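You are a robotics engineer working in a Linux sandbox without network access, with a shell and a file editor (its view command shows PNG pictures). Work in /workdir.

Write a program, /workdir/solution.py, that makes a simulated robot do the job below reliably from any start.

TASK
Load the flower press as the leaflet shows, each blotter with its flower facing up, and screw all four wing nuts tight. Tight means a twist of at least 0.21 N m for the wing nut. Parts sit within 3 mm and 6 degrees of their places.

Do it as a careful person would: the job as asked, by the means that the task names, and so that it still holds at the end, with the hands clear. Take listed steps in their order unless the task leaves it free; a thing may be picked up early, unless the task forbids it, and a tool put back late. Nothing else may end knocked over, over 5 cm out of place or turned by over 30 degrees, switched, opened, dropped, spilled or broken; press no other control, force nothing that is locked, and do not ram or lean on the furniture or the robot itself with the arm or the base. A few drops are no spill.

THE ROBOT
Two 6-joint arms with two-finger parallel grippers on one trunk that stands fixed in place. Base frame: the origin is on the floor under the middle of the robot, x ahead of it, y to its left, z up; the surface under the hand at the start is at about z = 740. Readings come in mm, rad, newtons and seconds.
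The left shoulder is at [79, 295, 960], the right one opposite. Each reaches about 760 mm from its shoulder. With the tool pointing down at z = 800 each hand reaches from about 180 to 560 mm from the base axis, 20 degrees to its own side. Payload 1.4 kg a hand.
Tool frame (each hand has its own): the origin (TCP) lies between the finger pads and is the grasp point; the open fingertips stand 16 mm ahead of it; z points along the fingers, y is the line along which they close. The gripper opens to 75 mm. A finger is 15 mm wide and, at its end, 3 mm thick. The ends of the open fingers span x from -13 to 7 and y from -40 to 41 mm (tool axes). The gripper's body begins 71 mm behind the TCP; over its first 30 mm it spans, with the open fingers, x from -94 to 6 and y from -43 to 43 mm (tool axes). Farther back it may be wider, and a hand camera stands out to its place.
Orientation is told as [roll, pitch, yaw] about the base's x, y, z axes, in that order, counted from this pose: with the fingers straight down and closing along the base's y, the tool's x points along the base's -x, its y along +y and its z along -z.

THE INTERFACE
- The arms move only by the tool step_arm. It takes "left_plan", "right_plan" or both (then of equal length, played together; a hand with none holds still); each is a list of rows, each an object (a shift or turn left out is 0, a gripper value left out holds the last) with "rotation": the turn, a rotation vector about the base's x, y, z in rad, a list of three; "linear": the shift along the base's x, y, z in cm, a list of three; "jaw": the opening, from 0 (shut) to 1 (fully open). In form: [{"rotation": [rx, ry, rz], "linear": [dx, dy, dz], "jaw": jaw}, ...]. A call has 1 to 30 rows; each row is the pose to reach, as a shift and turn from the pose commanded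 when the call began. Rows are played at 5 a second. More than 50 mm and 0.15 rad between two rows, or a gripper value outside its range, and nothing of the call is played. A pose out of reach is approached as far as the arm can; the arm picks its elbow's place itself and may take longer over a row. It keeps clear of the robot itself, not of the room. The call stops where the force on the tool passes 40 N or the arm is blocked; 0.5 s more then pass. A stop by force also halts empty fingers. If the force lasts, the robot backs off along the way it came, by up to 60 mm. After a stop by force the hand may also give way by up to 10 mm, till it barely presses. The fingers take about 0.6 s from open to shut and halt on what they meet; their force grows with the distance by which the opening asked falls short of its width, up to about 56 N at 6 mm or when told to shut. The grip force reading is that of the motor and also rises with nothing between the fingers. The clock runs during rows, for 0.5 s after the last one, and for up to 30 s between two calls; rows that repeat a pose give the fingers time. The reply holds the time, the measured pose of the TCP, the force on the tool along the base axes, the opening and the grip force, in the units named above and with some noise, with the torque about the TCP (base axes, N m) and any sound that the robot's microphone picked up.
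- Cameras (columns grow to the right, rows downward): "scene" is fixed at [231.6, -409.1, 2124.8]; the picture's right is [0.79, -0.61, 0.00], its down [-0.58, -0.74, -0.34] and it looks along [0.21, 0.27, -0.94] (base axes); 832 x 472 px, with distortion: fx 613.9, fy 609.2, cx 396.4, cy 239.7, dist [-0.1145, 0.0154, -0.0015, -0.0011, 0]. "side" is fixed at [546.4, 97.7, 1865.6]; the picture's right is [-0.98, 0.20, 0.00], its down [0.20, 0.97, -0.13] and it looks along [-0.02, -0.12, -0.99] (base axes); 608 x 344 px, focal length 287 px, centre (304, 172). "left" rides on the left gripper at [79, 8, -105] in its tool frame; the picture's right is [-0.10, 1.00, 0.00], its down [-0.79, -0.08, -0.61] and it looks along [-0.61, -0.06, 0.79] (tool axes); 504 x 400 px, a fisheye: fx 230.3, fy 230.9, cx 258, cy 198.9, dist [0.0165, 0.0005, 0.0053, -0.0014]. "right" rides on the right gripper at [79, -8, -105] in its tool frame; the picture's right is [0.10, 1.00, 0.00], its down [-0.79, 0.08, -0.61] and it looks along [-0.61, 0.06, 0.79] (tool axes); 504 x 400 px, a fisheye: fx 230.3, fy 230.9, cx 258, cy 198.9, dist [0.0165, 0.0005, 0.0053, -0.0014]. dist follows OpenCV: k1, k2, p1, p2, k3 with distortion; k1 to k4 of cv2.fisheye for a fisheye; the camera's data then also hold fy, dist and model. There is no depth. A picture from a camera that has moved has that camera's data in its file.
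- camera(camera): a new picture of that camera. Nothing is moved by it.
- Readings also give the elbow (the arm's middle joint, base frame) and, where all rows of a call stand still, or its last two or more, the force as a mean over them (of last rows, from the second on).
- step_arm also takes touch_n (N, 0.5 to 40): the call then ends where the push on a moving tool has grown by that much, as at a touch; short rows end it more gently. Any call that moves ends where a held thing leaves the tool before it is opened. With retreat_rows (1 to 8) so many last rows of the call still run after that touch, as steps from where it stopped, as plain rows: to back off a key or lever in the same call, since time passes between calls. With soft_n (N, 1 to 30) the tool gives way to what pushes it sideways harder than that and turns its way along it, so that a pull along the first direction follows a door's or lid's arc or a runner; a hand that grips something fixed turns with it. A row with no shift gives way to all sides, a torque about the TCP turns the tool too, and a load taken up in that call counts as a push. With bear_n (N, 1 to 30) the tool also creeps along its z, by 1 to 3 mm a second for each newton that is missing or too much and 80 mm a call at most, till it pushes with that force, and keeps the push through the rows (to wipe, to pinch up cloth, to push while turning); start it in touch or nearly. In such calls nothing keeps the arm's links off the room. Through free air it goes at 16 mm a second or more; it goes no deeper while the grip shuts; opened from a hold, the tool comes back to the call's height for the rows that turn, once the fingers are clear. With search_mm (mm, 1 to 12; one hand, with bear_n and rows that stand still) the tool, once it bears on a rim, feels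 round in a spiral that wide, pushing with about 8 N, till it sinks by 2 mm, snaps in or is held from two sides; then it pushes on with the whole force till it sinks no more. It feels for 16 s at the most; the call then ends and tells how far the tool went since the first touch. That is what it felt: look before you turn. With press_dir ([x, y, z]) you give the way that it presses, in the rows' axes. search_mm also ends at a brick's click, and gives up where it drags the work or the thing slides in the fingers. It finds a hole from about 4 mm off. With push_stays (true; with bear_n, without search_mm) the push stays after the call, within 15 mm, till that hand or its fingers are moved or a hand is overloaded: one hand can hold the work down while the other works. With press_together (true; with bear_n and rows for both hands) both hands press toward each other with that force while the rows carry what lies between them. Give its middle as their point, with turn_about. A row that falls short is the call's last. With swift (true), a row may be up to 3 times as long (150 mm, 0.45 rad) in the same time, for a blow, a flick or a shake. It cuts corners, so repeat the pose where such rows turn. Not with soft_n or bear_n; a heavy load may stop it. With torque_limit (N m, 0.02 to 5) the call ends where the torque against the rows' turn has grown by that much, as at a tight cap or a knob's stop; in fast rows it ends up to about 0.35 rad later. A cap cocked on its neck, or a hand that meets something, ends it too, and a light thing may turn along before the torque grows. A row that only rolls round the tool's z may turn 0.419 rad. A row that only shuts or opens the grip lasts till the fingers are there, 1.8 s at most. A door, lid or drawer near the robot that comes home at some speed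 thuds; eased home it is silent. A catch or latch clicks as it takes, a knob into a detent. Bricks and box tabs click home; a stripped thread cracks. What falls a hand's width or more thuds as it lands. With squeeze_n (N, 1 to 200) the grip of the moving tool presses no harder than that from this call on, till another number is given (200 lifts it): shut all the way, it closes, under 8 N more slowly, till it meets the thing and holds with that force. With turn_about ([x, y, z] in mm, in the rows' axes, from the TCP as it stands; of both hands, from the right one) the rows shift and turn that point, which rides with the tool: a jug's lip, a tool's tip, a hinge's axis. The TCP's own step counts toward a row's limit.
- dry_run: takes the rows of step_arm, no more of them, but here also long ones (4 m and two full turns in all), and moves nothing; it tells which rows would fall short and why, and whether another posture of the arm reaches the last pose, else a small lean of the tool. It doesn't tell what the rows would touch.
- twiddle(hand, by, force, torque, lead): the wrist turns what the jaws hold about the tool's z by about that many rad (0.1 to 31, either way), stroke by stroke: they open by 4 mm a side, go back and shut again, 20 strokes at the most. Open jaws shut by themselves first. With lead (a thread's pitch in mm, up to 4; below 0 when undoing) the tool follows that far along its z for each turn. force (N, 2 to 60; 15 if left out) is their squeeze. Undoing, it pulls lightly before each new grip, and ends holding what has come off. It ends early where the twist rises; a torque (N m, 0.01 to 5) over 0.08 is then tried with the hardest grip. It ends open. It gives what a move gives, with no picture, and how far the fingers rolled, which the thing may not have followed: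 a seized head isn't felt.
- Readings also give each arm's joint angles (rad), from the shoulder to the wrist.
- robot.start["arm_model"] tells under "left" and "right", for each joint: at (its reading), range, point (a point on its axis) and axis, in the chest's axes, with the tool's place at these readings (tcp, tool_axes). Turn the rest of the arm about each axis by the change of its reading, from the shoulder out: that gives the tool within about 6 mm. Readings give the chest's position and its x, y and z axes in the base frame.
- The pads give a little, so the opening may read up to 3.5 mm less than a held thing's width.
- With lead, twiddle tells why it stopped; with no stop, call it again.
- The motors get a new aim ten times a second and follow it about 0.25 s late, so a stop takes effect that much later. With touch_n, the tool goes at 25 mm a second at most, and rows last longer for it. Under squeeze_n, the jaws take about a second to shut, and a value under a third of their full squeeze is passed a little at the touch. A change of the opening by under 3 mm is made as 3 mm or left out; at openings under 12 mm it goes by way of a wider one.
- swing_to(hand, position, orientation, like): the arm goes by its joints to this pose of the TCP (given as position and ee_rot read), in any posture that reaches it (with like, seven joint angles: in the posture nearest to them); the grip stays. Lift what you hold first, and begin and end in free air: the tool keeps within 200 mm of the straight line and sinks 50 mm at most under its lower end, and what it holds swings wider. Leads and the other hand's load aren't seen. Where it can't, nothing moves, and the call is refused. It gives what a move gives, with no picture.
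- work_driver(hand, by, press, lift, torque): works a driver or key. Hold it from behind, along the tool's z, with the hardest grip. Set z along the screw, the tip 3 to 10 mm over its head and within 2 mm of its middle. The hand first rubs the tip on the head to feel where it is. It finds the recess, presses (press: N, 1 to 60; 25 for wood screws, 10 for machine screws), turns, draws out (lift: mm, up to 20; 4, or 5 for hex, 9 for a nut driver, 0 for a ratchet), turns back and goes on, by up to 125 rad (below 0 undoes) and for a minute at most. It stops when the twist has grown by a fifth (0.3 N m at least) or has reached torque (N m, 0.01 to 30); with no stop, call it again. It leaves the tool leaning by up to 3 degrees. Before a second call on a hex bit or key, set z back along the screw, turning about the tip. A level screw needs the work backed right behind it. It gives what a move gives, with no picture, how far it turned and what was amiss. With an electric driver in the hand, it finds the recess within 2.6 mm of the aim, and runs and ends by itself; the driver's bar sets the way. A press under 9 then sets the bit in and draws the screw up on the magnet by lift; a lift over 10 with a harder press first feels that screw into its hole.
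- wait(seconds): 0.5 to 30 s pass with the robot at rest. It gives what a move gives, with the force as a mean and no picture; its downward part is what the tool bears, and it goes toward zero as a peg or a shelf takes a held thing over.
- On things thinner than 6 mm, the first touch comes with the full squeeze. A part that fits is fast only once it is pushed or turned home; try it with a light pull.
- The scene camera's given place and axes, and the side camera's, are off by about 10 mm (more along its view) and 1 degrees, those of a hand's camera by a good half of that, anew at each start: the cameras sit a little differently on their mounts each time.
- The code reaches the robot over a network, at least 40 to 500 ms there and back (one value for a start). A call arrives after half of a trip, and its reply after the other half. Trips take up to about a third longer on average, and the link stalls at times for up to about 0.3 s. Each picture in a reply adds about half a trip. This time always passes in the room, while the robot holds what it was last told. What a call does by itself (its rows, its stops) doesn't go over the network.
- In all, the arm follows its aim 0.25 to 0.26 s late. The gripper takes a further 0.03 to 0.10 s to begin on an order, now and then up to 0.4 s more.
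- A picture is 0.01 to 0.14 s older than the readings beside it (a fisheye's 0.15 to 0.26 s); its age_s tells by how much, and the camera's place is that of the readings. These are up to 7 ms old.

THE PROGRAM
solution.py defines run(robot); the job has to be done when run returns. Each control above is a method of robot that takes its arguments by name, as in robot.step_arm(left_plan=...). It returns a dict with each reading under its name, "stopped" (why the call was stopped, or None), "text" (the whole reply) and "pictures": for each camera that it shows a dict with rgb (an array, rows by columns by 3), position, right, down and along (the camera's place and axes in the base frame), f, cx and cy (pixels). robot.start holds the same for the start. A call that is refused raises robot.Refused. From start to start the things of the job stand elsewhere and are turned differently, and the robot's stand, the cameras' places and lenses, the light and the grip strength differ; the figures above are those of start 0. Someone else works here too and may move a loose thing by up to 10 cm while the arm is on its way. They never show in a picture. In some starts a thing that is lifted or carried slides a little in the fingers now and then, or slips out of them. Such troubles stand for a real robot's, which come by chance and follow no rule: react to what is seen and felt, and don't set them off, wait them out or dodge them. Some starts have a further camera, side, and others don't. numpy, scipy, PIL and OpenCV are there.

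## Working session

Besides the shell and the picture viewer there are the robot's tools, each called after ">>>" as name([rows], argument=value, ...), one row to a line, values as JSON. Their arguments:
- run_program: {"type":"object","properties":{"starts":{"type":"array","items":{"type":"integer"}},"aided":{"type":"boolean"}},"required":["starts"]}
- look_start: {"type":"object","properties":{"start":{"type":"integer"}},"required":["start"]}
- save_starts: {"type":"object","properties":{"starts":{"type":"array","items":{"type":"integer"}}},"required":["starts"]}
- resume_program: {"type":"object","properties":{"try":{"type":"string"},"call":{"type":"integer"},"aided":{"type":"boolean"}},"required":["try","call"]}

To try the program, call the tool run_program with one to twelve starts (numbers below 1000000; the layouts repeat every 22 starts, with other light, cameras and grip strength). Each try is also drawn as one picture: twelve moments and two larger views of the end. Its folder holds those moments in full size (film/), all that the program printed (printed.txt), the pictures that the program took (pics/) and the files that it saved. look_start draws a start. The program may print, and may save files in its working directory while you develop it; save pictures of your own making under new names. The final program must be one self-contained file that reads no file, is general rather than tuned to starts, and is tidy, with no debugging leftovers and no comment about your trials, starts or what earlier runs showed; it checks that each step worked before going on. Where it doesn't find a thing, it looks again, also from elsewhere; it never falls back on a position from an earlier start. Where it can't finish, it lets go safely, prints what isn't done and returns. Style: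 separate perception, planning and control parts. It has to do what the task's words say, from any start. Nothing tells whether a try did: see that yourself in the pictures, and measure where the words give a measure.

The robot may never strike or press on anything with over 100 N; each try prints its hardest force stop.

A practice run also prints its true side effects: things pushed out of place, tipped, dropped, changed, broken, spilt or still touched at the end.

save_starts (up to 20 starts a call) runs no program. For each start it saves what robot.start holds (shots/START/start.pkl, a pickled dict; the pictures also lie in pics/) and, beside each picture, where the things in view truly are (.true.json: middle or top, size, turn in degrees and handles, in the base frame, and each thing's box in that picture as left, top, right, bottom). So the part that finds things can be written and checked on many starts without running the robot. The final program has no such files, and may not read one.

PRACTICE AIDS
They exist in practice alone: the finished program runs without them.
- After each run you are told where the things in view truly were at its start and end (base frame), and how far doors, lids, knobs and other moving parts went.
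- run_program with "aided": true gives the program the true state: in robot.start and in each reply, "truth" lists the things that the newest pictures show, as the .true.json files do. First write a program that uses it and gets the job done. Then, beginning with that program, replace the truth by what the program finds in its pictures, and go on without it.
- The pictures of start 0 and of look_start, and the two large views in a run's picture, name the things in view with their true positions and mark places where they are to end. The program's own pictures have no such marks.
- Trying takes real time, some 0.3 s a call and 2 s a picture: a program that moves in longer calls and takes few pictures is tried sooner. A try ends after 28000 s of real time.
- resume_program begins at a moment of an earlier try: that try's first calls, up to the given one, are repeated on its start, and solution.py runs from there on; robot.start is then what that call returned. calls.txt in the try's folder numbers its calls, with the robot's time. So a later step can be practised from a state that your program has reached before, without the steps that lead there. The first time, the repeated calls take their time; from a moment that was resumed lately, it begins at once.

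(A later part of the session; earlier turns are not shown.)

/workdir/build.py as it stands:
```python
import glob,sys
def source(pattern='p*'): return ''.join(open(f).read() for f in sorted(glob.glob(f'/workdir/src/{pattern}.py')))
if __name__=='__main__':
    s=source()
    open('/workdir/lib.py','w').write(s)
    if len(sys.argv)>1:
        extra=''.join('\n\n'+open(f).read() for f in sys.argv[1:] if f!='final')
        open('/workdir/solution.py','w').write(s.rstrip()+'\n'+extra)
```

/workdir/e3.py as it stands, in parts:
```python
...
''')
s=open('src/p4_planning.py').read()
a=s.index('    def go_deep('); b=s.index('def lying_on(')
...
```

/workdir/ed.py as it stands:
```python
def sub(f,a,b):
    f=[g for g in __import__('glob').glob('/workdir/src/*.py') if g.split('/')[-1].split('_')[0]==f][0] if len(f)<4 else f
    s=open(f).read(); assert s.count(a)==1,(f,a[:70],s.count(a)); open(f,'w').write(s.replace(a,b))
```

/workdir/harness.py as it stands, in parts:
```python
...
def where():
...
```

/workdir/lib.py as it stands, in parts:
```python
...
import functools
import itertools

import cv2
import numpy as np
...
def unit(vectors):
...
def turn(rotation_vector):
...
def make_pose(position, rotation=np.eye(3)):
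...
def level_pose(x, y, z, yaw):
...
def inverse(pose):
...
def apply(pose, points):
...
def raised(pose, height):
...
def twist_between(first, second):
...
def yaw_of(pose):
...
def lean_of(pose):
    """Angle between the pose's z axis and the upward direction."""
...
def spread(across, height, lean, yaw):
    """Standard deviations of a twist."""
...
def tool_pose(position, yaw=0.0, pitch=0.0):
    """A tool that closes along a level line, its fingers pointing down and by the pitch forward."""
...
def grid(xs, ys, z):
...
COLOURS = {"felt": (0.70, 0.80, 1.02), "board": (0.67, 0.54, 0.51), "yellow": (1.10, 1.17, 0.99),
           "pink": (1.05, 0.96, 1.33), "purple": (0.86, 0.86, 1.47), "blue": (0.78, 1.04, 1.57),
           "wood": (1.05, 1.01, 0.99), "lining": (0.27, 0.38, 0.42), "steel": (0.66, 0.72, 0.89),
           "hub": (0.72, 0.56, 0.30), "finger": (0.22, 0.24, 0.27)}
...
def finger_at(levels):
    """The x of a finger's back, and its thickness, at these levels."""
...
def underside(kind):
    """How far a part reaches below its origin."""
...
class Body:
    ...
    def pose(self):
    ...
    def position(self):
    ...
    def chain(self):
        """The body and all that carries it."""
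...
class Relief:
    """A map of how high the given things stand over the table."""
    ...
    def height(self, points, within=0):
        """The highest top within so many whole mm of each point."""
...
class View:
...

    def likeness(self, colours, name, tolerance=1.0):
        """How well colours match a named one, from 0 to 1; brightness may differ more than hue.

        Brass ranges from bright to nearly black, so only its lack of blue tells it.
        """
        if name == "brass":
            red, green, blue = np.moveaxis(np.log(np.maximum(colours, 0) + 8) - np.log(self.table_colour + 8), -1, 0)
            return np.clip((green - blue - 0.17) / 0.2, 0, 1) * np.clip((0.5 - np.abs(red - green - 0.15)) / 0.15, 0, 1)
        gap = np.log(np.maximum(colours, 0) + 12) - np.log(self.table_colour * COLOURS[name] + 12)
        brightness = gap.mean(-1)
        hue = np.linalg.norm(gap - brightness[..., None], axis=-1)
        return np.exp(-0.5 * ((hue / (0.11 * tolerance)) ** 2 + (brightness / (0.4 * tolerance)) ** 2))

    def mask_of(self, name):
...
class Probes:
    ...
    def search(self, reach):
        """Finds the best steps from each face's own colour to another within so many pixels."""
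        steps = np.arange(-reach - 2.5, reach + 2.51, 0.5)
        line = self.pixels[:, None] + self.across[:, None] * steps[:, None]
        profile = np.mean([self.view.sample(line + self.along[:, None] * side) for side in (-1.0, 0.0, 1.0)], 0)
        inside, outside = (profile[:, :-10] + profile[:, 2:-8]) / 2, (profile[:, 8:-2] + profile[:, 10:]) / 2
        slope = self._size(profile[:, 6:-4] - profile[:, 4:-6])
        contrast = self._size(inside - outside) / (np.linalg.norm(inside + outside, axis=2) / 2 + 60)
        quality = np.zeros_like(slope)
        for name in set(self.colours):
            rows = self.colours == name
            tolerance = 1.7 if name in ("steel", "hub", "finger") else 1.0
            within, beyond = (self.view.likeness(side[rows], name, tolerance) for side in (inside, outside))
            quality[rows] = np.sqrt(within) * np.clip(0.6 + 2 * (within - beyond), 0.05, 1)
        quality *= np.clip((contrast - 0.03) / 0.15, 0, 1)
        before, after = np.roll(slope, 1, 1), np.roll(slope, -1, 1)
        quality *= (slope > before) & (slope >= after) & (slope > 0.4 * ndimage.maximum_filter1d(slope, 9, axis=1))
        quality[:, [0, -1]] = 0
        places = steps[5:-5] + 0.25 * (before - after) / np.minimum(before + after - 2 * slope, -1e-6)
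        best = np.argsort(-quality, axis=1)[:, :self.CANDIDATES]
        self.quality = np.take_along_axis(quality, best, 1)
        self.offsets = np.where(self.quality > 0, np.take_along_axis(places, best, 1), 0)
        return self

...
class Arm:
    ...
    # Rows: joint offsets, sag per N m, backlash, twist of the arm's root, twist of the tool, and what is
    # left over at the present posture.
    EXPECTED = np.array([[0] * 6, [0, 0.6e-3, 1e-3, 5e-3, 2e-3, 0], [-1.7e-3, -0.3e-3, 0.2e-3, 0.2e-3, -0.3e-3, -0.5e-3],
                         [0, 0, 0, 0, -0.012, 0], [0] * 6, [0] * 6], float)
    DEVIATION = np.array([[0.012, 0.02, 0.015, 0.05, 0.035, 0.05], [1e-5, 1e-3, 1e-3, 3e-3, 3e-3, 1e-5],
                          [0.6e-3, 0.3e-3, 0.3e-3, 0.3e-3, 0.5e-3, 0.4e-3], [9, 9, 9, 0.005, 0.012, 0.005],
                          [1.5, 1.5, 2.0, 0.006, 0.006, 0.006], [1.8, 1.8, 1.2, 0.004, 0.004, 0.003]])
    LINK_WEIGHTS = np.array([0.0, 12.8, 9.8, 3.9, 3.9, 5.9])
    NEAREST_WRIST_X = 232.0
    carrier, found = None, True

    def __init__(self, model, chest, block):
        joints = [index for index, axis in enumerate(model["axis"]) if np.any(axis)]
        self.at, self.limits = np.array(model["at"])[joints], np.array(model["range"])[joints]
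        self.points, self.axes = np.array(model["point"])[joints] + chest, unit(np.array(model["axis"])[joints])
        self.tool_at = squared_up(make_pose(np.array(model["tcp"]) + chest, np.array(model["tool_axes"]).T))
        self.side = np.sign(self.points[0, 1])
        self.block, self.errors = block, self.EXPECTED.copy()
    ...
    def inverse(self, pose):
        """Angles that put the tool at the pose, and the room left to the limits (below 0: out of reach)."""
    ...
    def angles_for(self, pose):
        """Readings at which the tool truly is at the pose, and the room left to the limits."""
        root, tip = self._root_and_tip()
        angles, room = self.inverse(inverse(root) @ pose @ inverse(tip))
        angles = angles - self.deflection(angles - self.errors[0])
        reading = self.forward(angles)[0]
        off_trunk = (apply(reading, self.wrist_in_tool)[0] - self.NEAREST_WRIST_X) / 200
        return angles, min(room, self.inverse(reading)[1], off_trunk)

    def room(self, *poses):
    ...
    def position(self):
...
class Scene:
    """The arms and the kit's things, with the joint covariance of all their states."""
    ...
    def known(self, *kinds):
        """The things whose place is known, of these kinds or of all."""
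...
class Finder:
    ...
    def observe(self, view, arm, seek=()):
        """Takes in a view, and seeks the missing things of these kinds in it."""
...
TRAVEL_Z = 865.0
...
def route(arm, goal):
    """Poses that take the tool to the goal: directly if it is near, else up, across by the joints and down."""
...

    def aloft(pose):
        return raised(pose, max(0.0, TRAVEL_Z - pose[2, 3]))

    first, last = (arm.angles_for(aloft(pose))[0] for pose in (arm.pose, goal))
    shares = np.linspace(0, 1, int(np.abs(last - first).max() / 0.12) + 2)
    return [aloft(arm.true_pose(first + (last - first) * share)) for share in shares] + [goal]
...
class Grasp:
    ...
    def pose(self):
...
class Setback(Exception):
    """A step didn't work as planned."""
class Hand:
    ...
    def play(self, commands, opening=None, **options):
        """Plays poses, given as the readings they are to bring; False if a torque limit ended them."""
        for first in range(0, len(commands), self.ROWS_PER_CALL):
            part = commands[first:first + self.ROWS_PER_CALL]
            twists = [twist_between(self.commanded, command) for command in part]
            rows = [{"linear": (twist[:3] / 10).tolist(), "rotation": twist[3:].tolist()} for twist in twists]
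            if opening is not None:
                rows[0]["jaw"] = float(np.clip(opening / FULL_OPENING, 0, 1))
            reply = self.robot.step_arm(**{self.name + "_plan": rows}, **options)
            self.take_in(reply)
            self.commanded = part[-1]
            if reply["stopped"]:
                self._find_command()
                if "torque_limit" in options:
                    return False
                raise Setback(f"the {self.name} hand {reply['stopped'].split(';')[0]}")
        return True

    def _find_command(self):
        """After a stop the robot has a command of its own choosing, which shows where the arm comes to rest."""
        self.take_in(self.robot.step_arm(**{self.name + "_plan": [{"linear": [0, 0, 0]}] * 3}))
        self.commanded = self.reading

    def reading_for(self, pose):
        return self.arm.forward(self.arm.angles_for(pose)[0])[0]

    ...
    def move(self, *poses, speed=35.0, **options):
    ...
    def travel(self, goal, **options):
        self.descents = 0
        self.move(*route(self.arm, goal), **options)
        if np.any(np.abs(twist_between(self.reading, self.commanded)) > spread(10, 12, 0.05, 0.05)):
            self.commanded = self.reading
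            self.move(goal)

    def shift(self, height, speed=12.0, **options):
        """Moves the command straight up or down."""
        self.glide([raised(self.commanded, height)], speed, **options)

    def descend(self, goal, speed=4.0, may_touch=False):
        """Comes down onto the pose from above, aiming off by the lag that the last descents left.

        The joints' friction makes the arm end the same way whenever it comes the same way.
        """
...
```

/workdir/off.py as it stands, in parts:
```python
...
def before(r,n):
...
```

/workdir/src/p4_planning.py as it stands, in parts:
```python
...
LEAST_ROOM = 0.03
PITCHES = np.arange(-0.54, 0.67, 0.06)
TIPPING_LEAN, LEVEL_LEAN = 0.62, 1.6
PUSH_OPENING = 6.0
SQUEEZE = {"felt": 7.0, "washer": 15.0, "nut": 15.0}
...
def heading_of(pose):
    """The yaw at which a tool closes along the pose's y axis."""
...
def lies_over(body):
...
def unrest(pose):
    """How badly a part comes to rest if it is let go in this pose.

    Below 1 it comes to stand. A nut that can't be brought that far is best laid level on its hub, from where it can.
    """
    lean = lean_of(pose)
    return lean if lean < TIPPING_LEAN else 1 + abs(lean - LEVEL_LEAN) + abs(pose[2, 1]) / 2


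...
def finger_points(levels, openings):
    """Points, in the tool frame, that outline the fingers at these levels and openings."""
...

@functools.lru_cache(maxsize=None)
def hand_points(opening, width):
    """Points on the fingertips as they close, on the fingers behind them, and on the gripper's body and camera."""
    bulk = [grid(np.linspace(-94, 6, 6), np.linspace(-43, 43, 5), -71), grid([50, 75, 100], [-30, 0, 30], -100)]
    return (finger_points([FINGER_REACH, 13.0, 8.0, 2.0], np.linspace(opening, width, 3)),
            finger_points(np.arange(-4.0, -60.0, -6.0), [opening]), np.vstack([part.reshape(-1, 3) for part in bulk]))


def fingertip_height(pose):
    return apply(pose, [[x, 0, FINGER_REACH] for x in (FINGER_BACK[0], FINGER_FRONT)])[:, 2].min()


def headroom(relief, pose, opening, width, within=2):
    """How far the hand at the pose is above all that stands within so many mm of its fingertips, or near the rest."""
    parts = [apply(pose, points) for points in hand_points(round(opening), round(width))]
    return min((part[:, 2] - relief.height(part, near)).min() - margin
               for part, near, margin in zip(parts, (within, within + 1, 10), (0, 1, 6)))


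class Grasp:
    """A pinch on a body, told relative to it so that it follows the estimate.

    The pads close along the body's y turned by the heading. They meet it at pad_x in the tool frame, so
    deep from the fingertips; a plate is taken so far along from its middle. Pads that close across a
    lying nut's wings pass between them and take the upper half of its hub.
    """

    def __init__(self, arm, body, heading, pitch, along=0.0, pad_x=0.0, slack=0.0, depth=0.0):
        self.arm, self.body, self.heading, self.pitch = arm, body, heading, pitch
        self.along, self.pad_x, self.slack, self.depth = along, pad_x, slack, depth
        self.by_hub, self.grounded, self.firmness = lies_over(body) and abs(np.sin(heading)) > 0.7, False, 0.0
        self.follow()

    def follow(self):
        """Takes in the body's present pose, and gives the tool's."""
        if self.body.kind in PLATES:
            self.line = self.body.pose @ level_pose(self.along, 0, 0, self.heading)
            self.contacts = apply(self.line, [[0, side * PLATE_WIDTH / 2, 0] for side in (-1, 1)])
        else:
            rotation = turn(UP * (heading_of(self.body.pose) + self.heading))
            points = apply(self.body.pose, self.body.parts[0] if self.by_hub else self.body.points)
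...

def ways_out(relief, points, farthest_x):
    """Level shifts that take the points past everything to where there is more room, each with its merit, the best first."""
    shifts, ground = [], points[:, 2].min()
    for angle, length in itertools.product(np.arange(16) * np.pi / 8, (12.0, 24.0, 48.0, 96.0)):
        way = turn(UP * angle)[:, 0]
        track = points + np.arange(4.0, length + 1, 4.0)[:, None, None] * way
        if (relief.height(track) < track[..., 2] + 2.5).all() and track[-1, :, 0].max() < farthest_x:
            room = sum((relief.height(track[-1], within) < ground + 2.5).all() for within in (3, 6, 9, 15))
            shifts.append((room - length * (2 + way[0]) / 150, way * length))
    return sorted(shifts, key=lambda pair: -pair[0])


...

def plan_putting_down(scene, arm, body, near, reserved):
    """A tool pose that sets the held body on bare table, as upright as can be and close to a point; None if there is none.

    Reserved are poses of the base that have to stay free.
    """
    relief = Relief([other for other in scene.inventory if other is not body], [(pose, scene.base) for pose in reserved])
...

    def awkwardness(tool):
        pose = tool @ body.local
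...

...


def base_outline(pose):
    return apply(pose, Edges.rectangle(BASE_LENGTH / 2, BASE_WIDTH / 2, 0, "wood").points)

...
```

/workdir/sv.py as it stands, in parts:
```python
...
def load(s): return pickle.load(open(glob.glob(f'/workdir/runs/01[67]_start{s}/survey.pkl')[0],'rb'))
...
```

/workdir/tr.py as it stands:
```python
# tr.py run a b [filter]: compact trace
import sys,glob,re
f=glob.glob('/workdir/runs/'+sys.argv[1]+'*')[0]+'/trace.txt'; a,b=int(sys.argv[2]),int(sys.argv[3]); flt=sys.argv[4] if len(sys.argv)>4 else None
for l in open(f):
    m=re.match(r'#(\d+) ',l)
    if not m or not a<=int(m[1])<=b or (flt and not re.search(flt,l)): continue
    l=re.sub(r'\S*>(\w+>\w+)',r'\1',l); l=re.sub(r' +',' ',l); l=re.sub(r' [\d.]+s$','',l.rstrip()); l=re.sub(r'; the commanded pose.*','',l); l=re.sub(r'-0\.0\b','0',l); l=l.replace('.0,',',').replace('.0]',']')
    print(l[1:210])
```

```bash
cd /workdir && cat > e1.py <<'E'
from ed import sub
# ---- colour
sub('p2','''    def likeness(self, colours, name, tolerance=1.0):
        """How well colours match a named one, from 0 to 1; brightness may differ more than hue.

        Brass ranges from bright to nearly black, so only its lack of blue tells it.
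        """
        if name == "brass":
            red, green, blue = np.moveaxis(np.log(np.maximum(colours, 0) + 8) - np.log(self.table_colour + 8), -1, 0)
            return np.clip((green - blue - 0.17) / 0.2, 0, 1) * np.clip((0.5 - np.abs(red - green - 0.15)) / 0.15, 0, 1)
        gap = np.log(np.maximum(colours, 0) + 12) - np.log(self.table_colour * COLOURS[name] + 12)
        brightness = gap.mean(-1)
        hue = np.linalg.norm(gap - brightness[..., None], axis=-1)
        return np.exp(-0.5 * ((hue / (0.11 * tolerance)) ** 2 + (brightness / (0.4 * tolerance)) ** 2))
''','''    def likeness(self, colours, name, tolerance=1.0, shade=0.4):
        """How well colours match a named one, from 0 to 1, allowing for so much shade.

        Shade makes a colour warmer, and glare, most of all on the varnished boards, makes it cooler.
        """
        if name == "brass":
            return self._brassiness(colours)
        gap = np.log(np.maximum(colours, 0) + 12) - np.log(self.table_colour * COLOURS[name] + 12)
        brightness = gap.mean(-1)
        cooling = 0.08 * brightness + 0.25 * np.maximum(brightness, 0) * (name == "board")
        hue = np.linalg.norm(gap - brightness[..., None] - cooling[..., None] * [-1, 0, 1], axis=-1)
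        return np.exp(-0.5 * ((hue / 0.11) ** 2 + (brightness / np.where(brightness < 0, shade, 0.4)) ** 2) / tolerance ** 2)

    def _brassiness(self, colours):
        """Brass ranges from nearly black to bright, so only its lack of blue tells it, or else its white glare."""
        red, green, blue = np.moveaxis(np.log(np.maximum(colours, 0) + 8) - np.log(self.table_colour + 8), -1, 0)
        hue = np.clip((green - blue - 0.17) / 0.2, 0, 1) * np.clip((0.5 - np.abs(red - green - 0.15)) / 0.15, 0, 1)
        glare = np.clip((colours[..., 1] - max(1.25 * self.table_colour[1], 215)) / 25, 0, 1)
        return np.maximum(hue, 0.55 * glare)
''')
sub('p2','''            tolerance = 1.7 if name in ("steel", "hub", "finger") else 1.0
            within, beyond = (self.view.likeness(side[rows], name, tolerance) for side in (inside, outside))
''','''            leeway = (1.7, 0.4) if name in ("steel", "hub", "finger") else (1.0, 0.8)
            within, beyond = (self.view.likeness(side[rows], name, *leeway) for side in (inside, outside))
''')
# ---- trunk
sub('p3','''    NEAREST_WRIST_X = 232.0
''','''    # The hand's outermost points, the camera first. Each has to stay ahead of the trunk's beam or above it.
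    HULL = np.array([(90, 0, -115)] + [(x, y, z) for x, z in ((7, 10), (7, -55), (-94, -55)) for y in (-50, 50)], float)
    BEAM_X, BEAM_Z, SHOULDER_RADIUS = 183.0, 874.0, 100.0
''')
sub('p3','''        off_trunk = (apply(reading, self.wrist_in_tool)[0] - self.NEAREST_WRIST_X) / 200
        return angles, min(room, self.inverse(reading)[1], off_trunk)
''','''        hull = apply(reading, self.HULL)
        off_beam = np.maximum(hull[:, 0] - self.BEAM_X, hull[:, 2] - self.BEAM_Z).min()
        off_shoulder = min(np.linalg.norm(hull[0, :2] - self.points[0, :2]), hull[0, 0]) - self.SHOULDER_RADIUS
        return angles, min(room, self.inverse(reading)[1], off_beam / 200, off_shoulder / 200)
''')
sub('p4','''    def aloft(pose):
        return raised(pose, max(0.0, TRAVEL_Z - pose[2, 3]))
''','''    def aloft(pose):
        hull = apply(pose, arm.HULL)
        by_beam = hull[hull[:, 0] < arm.BEAM_X + 40, 2]
        return raised(pose, max(0.0, TRAVEL_Z - pose[2, 3], *(arm.BEAM_Z + 20 - by_beam)))
''')
# ---- control
sub('p5','''                raise Setback(f"the {self.name} hand {reply['stopped'].split(';')[0]}")
        return True
''','''                raise Setback(f"the {self.name} hand {reply['stopped'].split(';')[0]}")
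            if len(part) in self._rows_out_of_reach(reply):
                self._find_command()
                raise Setback(f"the {self.name} hand doesn't reach where it is to go")
        return True

    def _rows_out_of_reach(self, reply):
        notes = [str(note) for key, note in reply.items() if key.startswith(self.name + " hand out of reach")]
        return [int(row) for note in notes for row in re.findall(r"\\d+", note.split("(")[0])]
''')
sub('p0','import itertools\n','import itertools\nimport re\n')
sub('p5','''        self.descents = 0
        self.move(*route(self.arm, goal), **options)
        if np.any(np.abs(twist_between(self.reading, self.commanded)) > spread(10, 12, 0.05, 0.05)):
            self.commanded = self.reading
            self.move(goal)
''','''        self.descents = 0
        for _ in range(3):
            self.move(*route(self.arm, goal), **options)
            if np.all(np.abs(twist_between(self.reading, self.commanded)) < spread(10, 12, 0.05, 0.05)):
                return
            self.commanded = self.reading
        raise Setback(f"the {self.name} hand doesn't arrive where it is to go")

    def rise(self):
        """Goes straight up to the height for travel."""
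        for _ in range(3):
            if self.pose[2, 3] < TRAVEL_Z - 15:
                self.shift(TRAVEL_Z - self.pose[2, 3])
''')
E
PYTHONPATH=. python e1.py && python build.py && grep -h "travel>move" runs/028_start4[4-9]/trace.txt | wc -l; grep -n "def \|^import\|^from" dev.py
```

```text
832
1:import lib
2:from lib import *
3:import common as C, pickle
5:def draw(view,bodies,s=2.0):
13:def sheet(ims,n,name='v/a.png'):
17:def kind_of(t):
21:def centre_of(b): return apply(b.pose,[0,0,34]) if b.kind=='base' else b.position
22:def versus(b,truth):
```

```bash
cd /workdir && cat > n7.py <<'E'
from dev import *
import time
START=pickle.load(open('/workdir/shots/8/start.pkl','rb')); sc=Scene(START); arm=sc.arms['left']
for pitch in (-0.72,-0.6,0.9):
  print('pitch',pitch,'(yaw ranges in deg with room>.05, left arm)')
  for y in (0,80,160,240,320,400):
    row=[]
    for x in (260,290,320,350,380,410):
        ys=np.arange(-180,181,15); ok=np.array([arm.room(tool_pose([x,y,758],np.radians(a),pitch),tool_pose([x,y,818],np.radians(a),pitch))>0.05 for a in ys])
        lab,n=ndimage.label(ok); row.append(','.join('%d:%d'%(ys[lab==k][0],ys[lab==k][-1]) for k in range(1,n+1)).ljust(20))
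    print('%4d'%y,*row)
t=time.time(); [arm.room(tool_pose([300,200,800])) for _ in range(100)]; print((time.time()-t)*10,'ms per room')
E
OMP_NUM_THREADS=1 python n7.py
```

```text
pitch -0.72 (yaw ranges in deg with room>.05, left arm)
   0 15:60                15:75                -165:-120,30:75      -165:-120,30:75      -165:-135,45:75      -165:-135,45:75     
  80 -90:-90,0:75         -105:-105,15:90      -165:-105,15:90      -165:-105,30:90      -150:-105,45:90      -150:-120,45:90     
 160 -90:90               -105:-60,0:105       -165:-75,15:105      -150:-75,30:105      -150:-90,45:105      -150:-90,45:105     
 240 -90:90               -105:105             -150:-30,15:120      -135:-60,30:120      -135:-75,45:120      -135:-75,60:120     
 320 -90:90               -105:105             -135:135             -120:-45,45:135      -120:-45,60:135      -120:-60,75:135     
 400 -90:90               -105:105             -105:-15,60:150      -105:-30,75:150      -105:-45,75:150      -105:-60,90:135     
pitch -0.6 (yaw ranges in deg with room>.05, left arm)
   0 0:60                 15:75                -165:-120,15:75      -165:-120,30:75      -165:-120,45:75      -165:-120,45:75     
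  80 -90:75               -105:-75,0:75        -165:-90,15:90       -165:-90,15:90       -150:-105,30:90      -150:-105,45:90     
 160 -90:90               -105:105             -150:105             -150:-60,15:105      -150:-75,30:105      -150:-90,45:105     
 240 -90:90               -105:105             -150:120             -135:120             -135:-45,30:120      -135:-60,45:120     
 320 -90:90               -105:105             -120:135             -120:135             -120:-30,45:135      -120:-45,60:120     
 400 -90:90               -105:105             -105:150             -105:0,45:150        -105:-30,60:135      -105:-45,75:135     
pitch 0.9 (yaw ranges in deg with room>.05, left arm)
   0 -135:-75             -135:-60             -135:-30             -135:45              -135:45              -120:45             
  80 -120:-75             -120:-60             -120:-30,45:45       -120:45              -120:45              -120:60             
 160 -105:-75             -105:-60             -105:-30,30:45       -105:60              -105:60              -105:60             
 240 -90:-75              -90:-60,60:60        -90:-45,30:60        -90:75               -90:75               -90:75              
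 320 75:75                -75:-60,60:75        -75:-30,30:75        -75:90               -75:90               -75:90              
 400 75:105               60:105               -60:-30,30:105       -60:105              -60:105              -60:105             
0.41847944259643555 ms per room
```

```bash
cd /workdir && cat > e2.py <<'E'
from ed import sub
import re
f='src/p4_planning.py'; s=open(f).read()
a=s.index('@functools.lru_cache'); b=s.index('def ways_out')
s=s[:a]+'''@functools.lru_cache(maxsize=None)
def hand_points(opening, width):
    """Points on the fingertips as they close, on the fingers behind them, and on the gripper's body and camera."""
    bulk = [grid(np.linspace(-94, 6, 6), np.linspace(-43, 43, 5), -71), grid([50, 85], [-30, 0, 30], -105)]
    return (finger_points([FINGER_REACH, 13.0, 8.0, 2.0], np.linspace(opening, width, 3)),
            finger_points(np.arange(-4.0, -60.0, -6.0), [opening]), np.vstack([part.reshape(-1, 3) for part in bulk]))


def fingertip_height(pose):
    return apply(pose, [[x, 0, FINGER_REACH] for x in (FINGER_BACK[0], FINGER_FRONT)])[:, 2].min()


def headroom(relief, pose, opening, width, within=2, shifts=np.zeros(3)):
    """How far the hand at the pose, or at each shift from it, is above all within so many mm of its fingertips."""
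    parts = [apply(pose, points) + shifts[..., None, :] for points in hand_points(round(opening), round(width))]
    return np.min([(part[..., 2] - relief.height(part, near)).min(-1) - margin
                   for part, near, margin in zip(parts, (within, within + 1, 10), (0, 1, 6))], axis=0)


class Grasp:
    """A pinch on a body, told relative to it so that it follows the estimate.

    The pads close along the body's y turned by the heading, and take a plate so far along from its middle.
    Pads that close across a lying nut's wings pass between them and take the upper half of its hub.
    """

    def __init__(self, arm, body, heading, pitch, along=0.0, slack=0.0):
        self.arm, self.body, self.heading, self.pitch = arm, body, heading, pitch
        self.along, self.slack = along, slack
        self.by_hub = lies_over(body) and abs(np.sin(heading)) > 0.7
        self.depth = 5.0 if self.by_hub else GRASP_DEPTH.get(body.kind) or underside(body.kind) + 3.5
        self.ahead, self.lift, self.grounded, self.firmness = 0.0, 0.0, False, 0.0
        self.follow()

    def follow(self):
        """Takes in the body's present pose, and gives the tool's."""
        if self.body.kind in PLATES:
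            self.line = self.body.pose @ level_pose(self.along, 0, 0, self.heading)
            self.contacts = apply(self.line, [[0, side * PLATE_WIDTH / 2, 0] for side in (-1, 1)])
        else:
            rotation = turn(UP * (heading_of(self.body.pose) + self.heading))
            points = apply(self.body.pose, self.body.parts[0] if self.by_hub else self.body.points)
            points = points[points[:, 2] > points[:, 2].max() - 5.5] if self.by_hub else points
            reaches = [side * points @ rotation[:, 1] for side in (-1, 1)]
            self.contacts = np.array([points[reach > reach.max() - 0.6].mean(0) for reach in reaches])
            self.line = make_pose(self.contacts.mean(0), rotation)
        self.width = (self.contacts[1] - self.contacts[0]) @ self.line[:3, 1]
        self.forward = unit(np.cross(self.line[:3, 1], UP))
        self.deepest = self.line @ tool_pose(np.zeros(3), 0, self.pitch) @ make_pose(UP * (self.depth - FINGER_REACH))
        return self.pose

    @property
    def opening(self):
        return self.width + self.slack

    @property
    def pose(self):
        return shifted(self.deepest, self.ahead * self.forward + self.lift * UP)

    def skew(self):
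        """How far the pads are from lying square on the body."""
        if self.by_hub:
            return 1.5 * abs(self.forward @ self.body.pose[:3, 2])
        return abs((self.contacts[1] - self.contacts[0]) @ self.forward) / self.width

    def _holds(self, shifts):
        """How far both contacts lie within the pads, for each shift of the tool from its deepest pose."""
        x, _, z = apply(inverse(self.deepest), self.contacts - shifts[:, None]).transpose(2, 0, 1)
        return np.min([FINGER_REACH - z, 1.5 * (FINGER_FRONT - x), 1.5 * (x - finger_at(z)[0])], axis=(0, 2))

    def go_deep(self, relief, within, aheads=np.arange(-9.0, 9.1, 1.0)):
        """Comes as deep as the things below allow, so far ahead as holds best, and gives the share that holds.

        A grasp is grounded if the fingertips come down on what the body lies on, which makes their height sure.
        """
        shifts = np.outer(aheads, self.forward)
        shifts[:, 2] = np.maximum(-headroom(relief, self.deepest, self.opening, self.width, within, shifts), 0)
        holds = np.array([self._holds(shifts + error * self.forward) for error in (0.0, -1.3, 1.3)])
        best = (np.minimum(holds.min(0), 4.0) - 0.04 * np.abs(aheads)).argmax()
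        self.ahead, self.lift = aheads[best], shifts[best, 2]
        lowest = apply(self.body.pose, self.body.points)[:, 2].min()
        self.grounded = self.lift > 0 and fingertip_height(self.pose) < lowest + 2.0
        return np.clip(holds[0, best] * (2.0 if self.grounded else 1.0) / min(self.depth, 6.0), 0, 1)

    def unrest_left(self):
        """How badly the body comes to rest at best, if the hand pitches before it lets go."""
        local = inverse(self.pose) @ self.body.pose
        return min(unrest(tool_pose(np.zeros(3), 0, pitch) @ local) for pitch in RIGHTING_PITCHES)

    def suits(self, opening):
        """Whether the fingers' opening shows that they have the body between them, and nothing else."""
        if self.by_hub:
            return 6.0 < opening < 18.0
        return self.width * (0.65 if self.body.kind == "felt" else 0.8) < opening < self.width + 4


def likes(pose, others):
    """How many of the other poses are much like this one."""
    return sum(np.linalg.norm(twist_between(other, pose) / spread(25, 25, 0.4, 0.5)) < 1 for other in others)


def grasps_of(scene, body, failed=()):
    """The grasps on the body that are in reach and clear of the other things, the best first.

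    Failed are tool poses that didn't work; grasps like them come later.
    """
    relief, scored, lying = scene.relief(body), [], lies_over(body)
    headings = np.arange(24) * np.pi / 12 if lying or body.kind == "washer" else (0.0, np.pi)
    alongs = (0.0, -14.0, 14.0, -28.0, 28.0, -42.0, 42.0) if body.kind in PLATES else (0.0,)
    pitches = RIGHTING_PITCHES[:-2] if lying else PITCHES[::2] if body.kind == "washer" else PITCHES
    for arm, heading, pitch, along in itertools.product(scene.arms.values(), headings, pitches, alongs):
        grasp = Grasp(arm, body, heading, pitch, along)
        room = arm.room(grasp.pose) if grasp.skew() < 0.6 else 0.0
        if room < LEAST_ROOM or arm.room(raised(grasp.pose, 60)) < LEAST_ROOM / 2:
            continue
        merit = 2 * min(room, 0.12) - 0.006 * abs(along) - 0.6 * grasp.skew() - 0.05 * abs(heading_of(grasp.pose))
        merit -= 0.3 * likes(grasp.pose, failed) + 0.2 * grasp.by_hub
        merit -= 0.6 * min(grasp.unrest_left(), 1.2) + 0.1 * abs(pitch) if lying else 0.5 * abs(pitch)
        for slack in (13.0, 7.0):
            grasp = Grasp(arm, body, heading, pitch, along, slack)
            roomy, grasp.firmness = grasp.go_deep(relief, 4), grasp.go_deep(relief, 2)
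            if grasp.firmness > 0.15 and arm.room(grasp.pose) > LEAST_ROOM / 2:
                own_side = 1e-4 * body.position[1] * arm.side
                scored.append((merit + 0.6 * (roomy + grasp.firmness) + 0.03 * slack + own_side, grasp))
    return [grasp for _, grasp in sorted(scored, key=lambda pair: -pair[0])]


'''+s[b:]
a=s.index('def plan_putting_down'); b=s.index('def base_outline')
s=s[:a]+'''def can_be_righted(scene, relief, pose):
    """Whether a nut that lies in this pose, or nearly, can be taken so that one pitch of the hand stands it up."""
    yaws = np.arctan2(pose[1, 2], pose[0, 2]) + np.array([-0.25, 0.0, 0.25])
    tools = [tool_pose([*pose[:2, 3], TABLE_Z + FINGER_REACH], yaw, RIGHTING_PITCHES[0]) for yaw in yaws]
    return (any(arm.room(*tools, raised(tools[1], 60)) > 1.5 * LEAST_ROOM for arm in scene.arms.values())
            and all(headroom(relief, tool, 44, 31) > -1 for tool in tools))


def plan_putting_down(scene, arm, body, near, reserved, failed):
    """A tool pose that sets the held body on bare table near a point, as upright as can be; None if there is none.

    Reserved are poses of the base that have to stay free.
    """
    relief = Relief([other for other in scene.known() if other is not body], [(pose, scene.base) for pose in reserved])
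    nearest_x = max(tray.position[0] for tray in scene.known("tray")) - (300 if body.kind in PLATES else 275)
    spots = grid(np.arange(230, 460, 15.0), np.arange(-420, 421, 15.0), TABLE_Z).reshape(-1, 3)
    spots = spots[np.argsort(np.linalg.norm(spots[:, :2] - near, axis=1))]
    pitches = np.linspace(*RIGHTING_PITCHES[[0, -1]], 28) if body.kind == "nut" else PITCHES
    tools = [tool_pose(np.zeros(3), yaw, pitch) for yaw in np.arange(-9, 10) * np.pi / 12 for pitch in pitches]

    def awkwardness(tool):
        pose = tool @ body.local
        turned = 0.3 * abs(yaw_of(pose)) if body.kind in PLATES else 0.04 * abs(heading_of(tool))
        return unrest(pose) + turned + 0.1 * abs(tool[2, 0])

    for tool in sorted(tools, key=awkwardness)[:240]:
        pose = tool @ body.local
        lowest = min(apply(pose, body.points)[:, 2].min(), fingertip_height(tool))
        tool = shifted(tool, np.r_[-pose[:2, 3], 0.1 - lowest])
        places = spots[:, None] + apply(tool @ body.local, body.edges[0].points)
        free = (relief.gap(places).min(1) > (22 if body.kind in PLATES else 45)) & (places[..., 0].min(1) > nearest_x)
        for goal in (shifted(tool, spot) for spot in spots[free][:120:5]):
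            if (arm.room(goal, raised(goal, 50)) > LEAST_ROOM and not likes(goal, failed)
                    and headroom(relief, goal, arm.opening + 14, arm.opening) > 0
                    and (unrest(pose) < 1 or can_be_righted(scene, relief, goal @ body.local))):
                return goal
    return None


'''+s[b:]
open(f,'w').write(s)
sub('p4','''TIPPING_LEAN, LEVEL_LEAN = 0.62, 1.6
''','''RIGHTING_PITCHES = np.arange(-0.72, 0.91, 0.09)
TIPPING_LEAN = 0.66
GRASP_DEPTH = {"washer": 5.0, "nut": 7.5}
''')
sub('p4','''    """How badly a part comes to rest if it is let go in this pose.

    Below 1 it comes to stand. A nut that can't be brought that far is best laid level on its hub, from where it can.
    """
    lean = lean_of(pose)
    return lean if lean < TIPPING_LEAN else 1 + abs(lean - LEVEL_LEAN) + abs(pose[2, 1]) / 2
''','''    """How badly a part comes to rest if it is let go in this pose.

    Below 1 it comes to stand. A nut that can't be brought that far is best laid down the way it would lie anyway.
    """
    lean = lean_of(pose)
    return lean if lean < TIPPING_LEAN else 1 + abs(lean - np.clip(lean, *NUT_REST_LEANS[1:])) + abs(pose[2, 1]) / 2
''')
E
PYTHONPATH=. python e2.py; grep -n "Relief(\[other for other in scene" old/src_ctx8/p4*
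```

```text
263:    relief = Relief([other for other in scene.inventory if other is not body], [(pose, scene.base) for pose in reserved])
```

```bash
cd /workdir && python tr.py 028_start55 0 5000 'SETBACK|STEP' | tail -22 | cut -c1-150; n=$(grep SETBACK runs/028_start55/trace.txt | tail -1 | cut -d' ' -f1 | tr -d '#'); python tr.py 028_start55 $((n-150)) $n 'look|SETB' | tail -42 | cut -c1-130
```

```text
137 STEP put the right felt on t=284 real=361 cpu=29
166 STEP put the left pink on t=338 real=435 cpu=33
191 STEP put the right blue on t=387 real=504 cpu=39
219 SETBACK the blue has turned in the fingers _let_slide>gaps
254 STEP put the left felt on t=505 real=713 cpu=52
284 STEP put the right felt on t=560 real=797 cpu=56
310 STEP put the left yellow on t=608 real=877 cpu=60
334 STEP put the right purple on t=654 real=955 cpu=66
366 STEP put the left board on t=714 real=1050 cpu=71
394 STEP put the right board on t=766 real=1118 cpu=76
424 STEP put the far left washer on t=819 real=1194 cpu=82
456 STEP put the near left washer on t=876 real=1267 cpu=85
478 STEP put the far right washer on t=911 real=1330 cpu=88
503 STEP put the near right washer on t=956 real=1416 cpu=91
533 STEP put the far left nut on t=1004 real=1499 cpu=95
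558 STEP run the far left nut down t=1046 real=1555 cpu=97
575 SETBACK the nut isn't to be seen on its stud _run_down>run_down
599 SETBACK the nut isn't to be seen on its stud _run_down>run_down
613 SETBACK the nut isn't to be seen on its stud _run_down>run_down
627 SETBACK the nut isn't to be seen on its stud _run_down>run_down
642 SETBACK the nut isn't to be seen on its stud _run_down>run_down
658 SETBACK the nut isn't to be seen on its stud _run_down>run_down
535 look l _load>pick | bas0.54 fel0.02 fel0.02 was0.49 was0.20 inn0.3/0.1 A61
537 look l _load>pick | bas0.54 fel0.01 fel0.02 was0.31 was0.04 inn0.2/0.0 A61
542 look l _load>pick | bas0.58 fel0.01 was0.00 inn0.2/0.0 A63
546 look l _load>pick | bas0.58 fel0.01 was0.22 was0.00 nut0.55 | held [-1.4,0,12.1] inn0.3/0.0 A64
548 look l thread>gaps | bas0.49 boa0.38 nut0.58 | held [-1.5,0,12.1] rel [57.6,39.3,109.6] lean1 true [17.5,197.7,6] tilt122 inn1
550 look l thread>gaps | bas0.51 blu0.29 boa0.35 nut0.63 | held [-1.5,-0.1,12.1] rel [56.5,43,85.2] lean0 true [17.5,197.7,6] tilt
552 look l thread>gaps | bas0.55 blu0.43 boa0.42 nut0.66 | held [-1.5,-0.1,12.1] rel [58.7,44.3,78.7] lean0 true [17.5,197.7,6] ti
554 look l thread>gaps | bas0.56 boa0.40 nut0.61 | held [-1.5,-0.2,12.1] rel [58.2,43.8,69.6] lean0 true [16.5,197.7,6] tilt122 in
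558 look l thread>_let_slide | bas0.52 blu0.46 boa0.42 inn0.3/0.4 A63
560 look l run_down>_approach | bas0.50 blu0.24 boa0.36 inn1.0/0.7 A61
563 look l run_down>_approach | bas0.53 blu0.49 boa0.47 inn1.2/0.5 A64
569 look l _run_down>run_down | bas0.30 blu0.12 boa0.18 was0.49 was0.00 nut0.36 inn0.5/3.4 A48a48A48b
574 look l _run_down>run_down | bas0.26 blu0.07 boa0.16 was0.00 nut0.31 inn0.5/1.6 A43a44A43b
575 look l _run_down>run_down | bas0.25 blu0.07 boa0.16 was0.00 nut0.29 inn0.0/0.1 A43a43A43b
575 SETBACK the nut isn't to be seen on its stud _run_down>run_down
580 look l run_down>_approach | bas0.50 boa0.39 boa0.50 nut0.47 inn0.1/0.8 A64
583 look l run_down>_approach | bas0.50 boa0.36 nut0.47 inn0.3/0.2 A64
588 look l _run_down>run_down | bas0.29 blu0.05 boa0.17 was0.00 nut0.36 inn1.1/2.0 A46a46A46b
593 look l _run_down>run_down | bas0.29 blu0.09 boa0.19 was0.00 nut0.44 inn0.7/1.4 A46a46A46b
598 look l _run_down>run_down | bas0.27 blu0.11 boa0.19 was0.00 nut0.38 inn0.4/0.3 A44a44A44b
599 look l _run_down>run_down | bas0.27 blu0.11 boa0.19 was0.00 nut0.41 inn0.2/0.2 A44a44A44b
599 SETBACK the nut isn't to be seen on its stud _run_down>run_down
604 look l run_down>_approach | bas0.48 boa0.38 boa0.47 nut0.45 inn0.2/1.5 A63
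607 look l run_down>_approach | bas0.50 boa0.34 boa0.48 inn0.4/0.5 A63
612 look l _run_down>run_down | bas0.26 blu0.10 boa0.20 was0.00 nut0.33 inn0.2/1.3 A43a43A43b
613 look l _run_down>run_down | bas0.24 blu0.10 boa0.19 was0.00 nut0.26 inn0.1/0.2 A42a42A42b
613 SETBACK the nut isn't to be seen on its stud _run_down>run_down
618 look l run_down>_approach | bas0.50 boa0.40 boa0.45 nut0.47 inn0.4/0.1 A63
621 look l run_down>_approach | bas0.48 boa0.34 boa0.49 nut0.42 inn0.3/0.7 A62
626 look l _run_down>run_down | bas0.25 blu0.12 boa0.19 was0.00 nut0.32 inn1.3/1.7 A41a42A41b
627 look l _run_down>run_down | bas0.24 blu0.11 boa0.18 was0.00 nut0.28 inn0.1/0.1 A41a41A41b
627 SETBACK the nut isn't to be seen on its stud _run_down>run_down
632 look l run_down>_approach | bas0.50 boa0.41 boa0.49 nut0.46 inn0.4/1.1 A64
635 look l run_down>_approach | bas0.49 boa0.34 boa0.49 nut0.48 inn0.3/0.6 A63
641 look l _run_down>run_down | bas0.25 blu0.12 boa0.18 was0.50 was0.00 nut0.27 inn0.6/0.1 A41a42A41b
642 look l _run_down>run_down | bas0.25 blu0.12 boa0.18 was0.00 nut0.30 inn0.1/0.3 A42a42A42b
642 SETBACK the nut isn't to be seen on its stud _run_down>run_down
647 look l run_down>_approach | bas0.49 boa0.40 boa0.48 nut0.37 inn0.7/0.9 A63
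650 look l run_down>_approach | bas0.51 boa0.36 inn0.2/1.8 A64
657 look l _run_down>run_down | bas0.27 blu0.12 boa0.19 was0.00 nut0.33 inn0.2/1.2 A43a43A43b
658 look l _run_down>run_down | bas0.26 blu0.12 boa0.17 was0.00 nut0.34 inn0.2/0.2 A42a42A42b
658 SETBACK the nut isn't to be seen on its stud _run_down>run_down
```

```bash
cd /workdir && python ss.py 028_start55 563 574 && python build.py && cat > t1.py <<'E'
from off import *
import lib
for r,ns in (('028_start55',(560,563,569,574,598,612,626,641,657)),):
  for n in ns:
    sc,fd,arm,view=before(r,n); fd.observe(view,arm); print(n,' '.join('%s%.2f'%(b.kind[:2],b.support) for b in sc.known() if b.seen>10 and sc.base in b.chain()))
E
OMP_NUM_THREADS=1 python t1.py
```

```text
[563, 574]
560 ba0.56 bl0.47 bo0.44 bo0.72 wa0.73 wa0.74 nu0.55 wa0.71
563 ba0.56 bl0.77 bo0.53 bo0.70 wa0.74 wa0.81 nu0.47 wa0.66
569 ba0.35 bl0.49 bo0.35 bo0.52 wa0.46 wa0.00 nu0.37
574 ba0.29 bl0.46 bo0.23 bo0.46 wa0.65 wa0.00 nu0.28
598 ba0.30 bl0.56 bo0.17 bo0.48 wa0.54 wa0.00 nu0.38
612 ba0.29 bl0.46 bo0.20 bo0.52 wa0.55 wa0.00 nu0.32
626 ba0.28 bl0.50 bo0.20 bo0.49 wa0.56 wa0.00 nu0.28
641 ba0.29 bl0.47 bo0.20 bo0.48 wa0.32 wa0.00 nu0.20
657 ba0.32 bl0.52 bo0.22 bo0.65 wa0.61 wa0.00 nu0.34
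```

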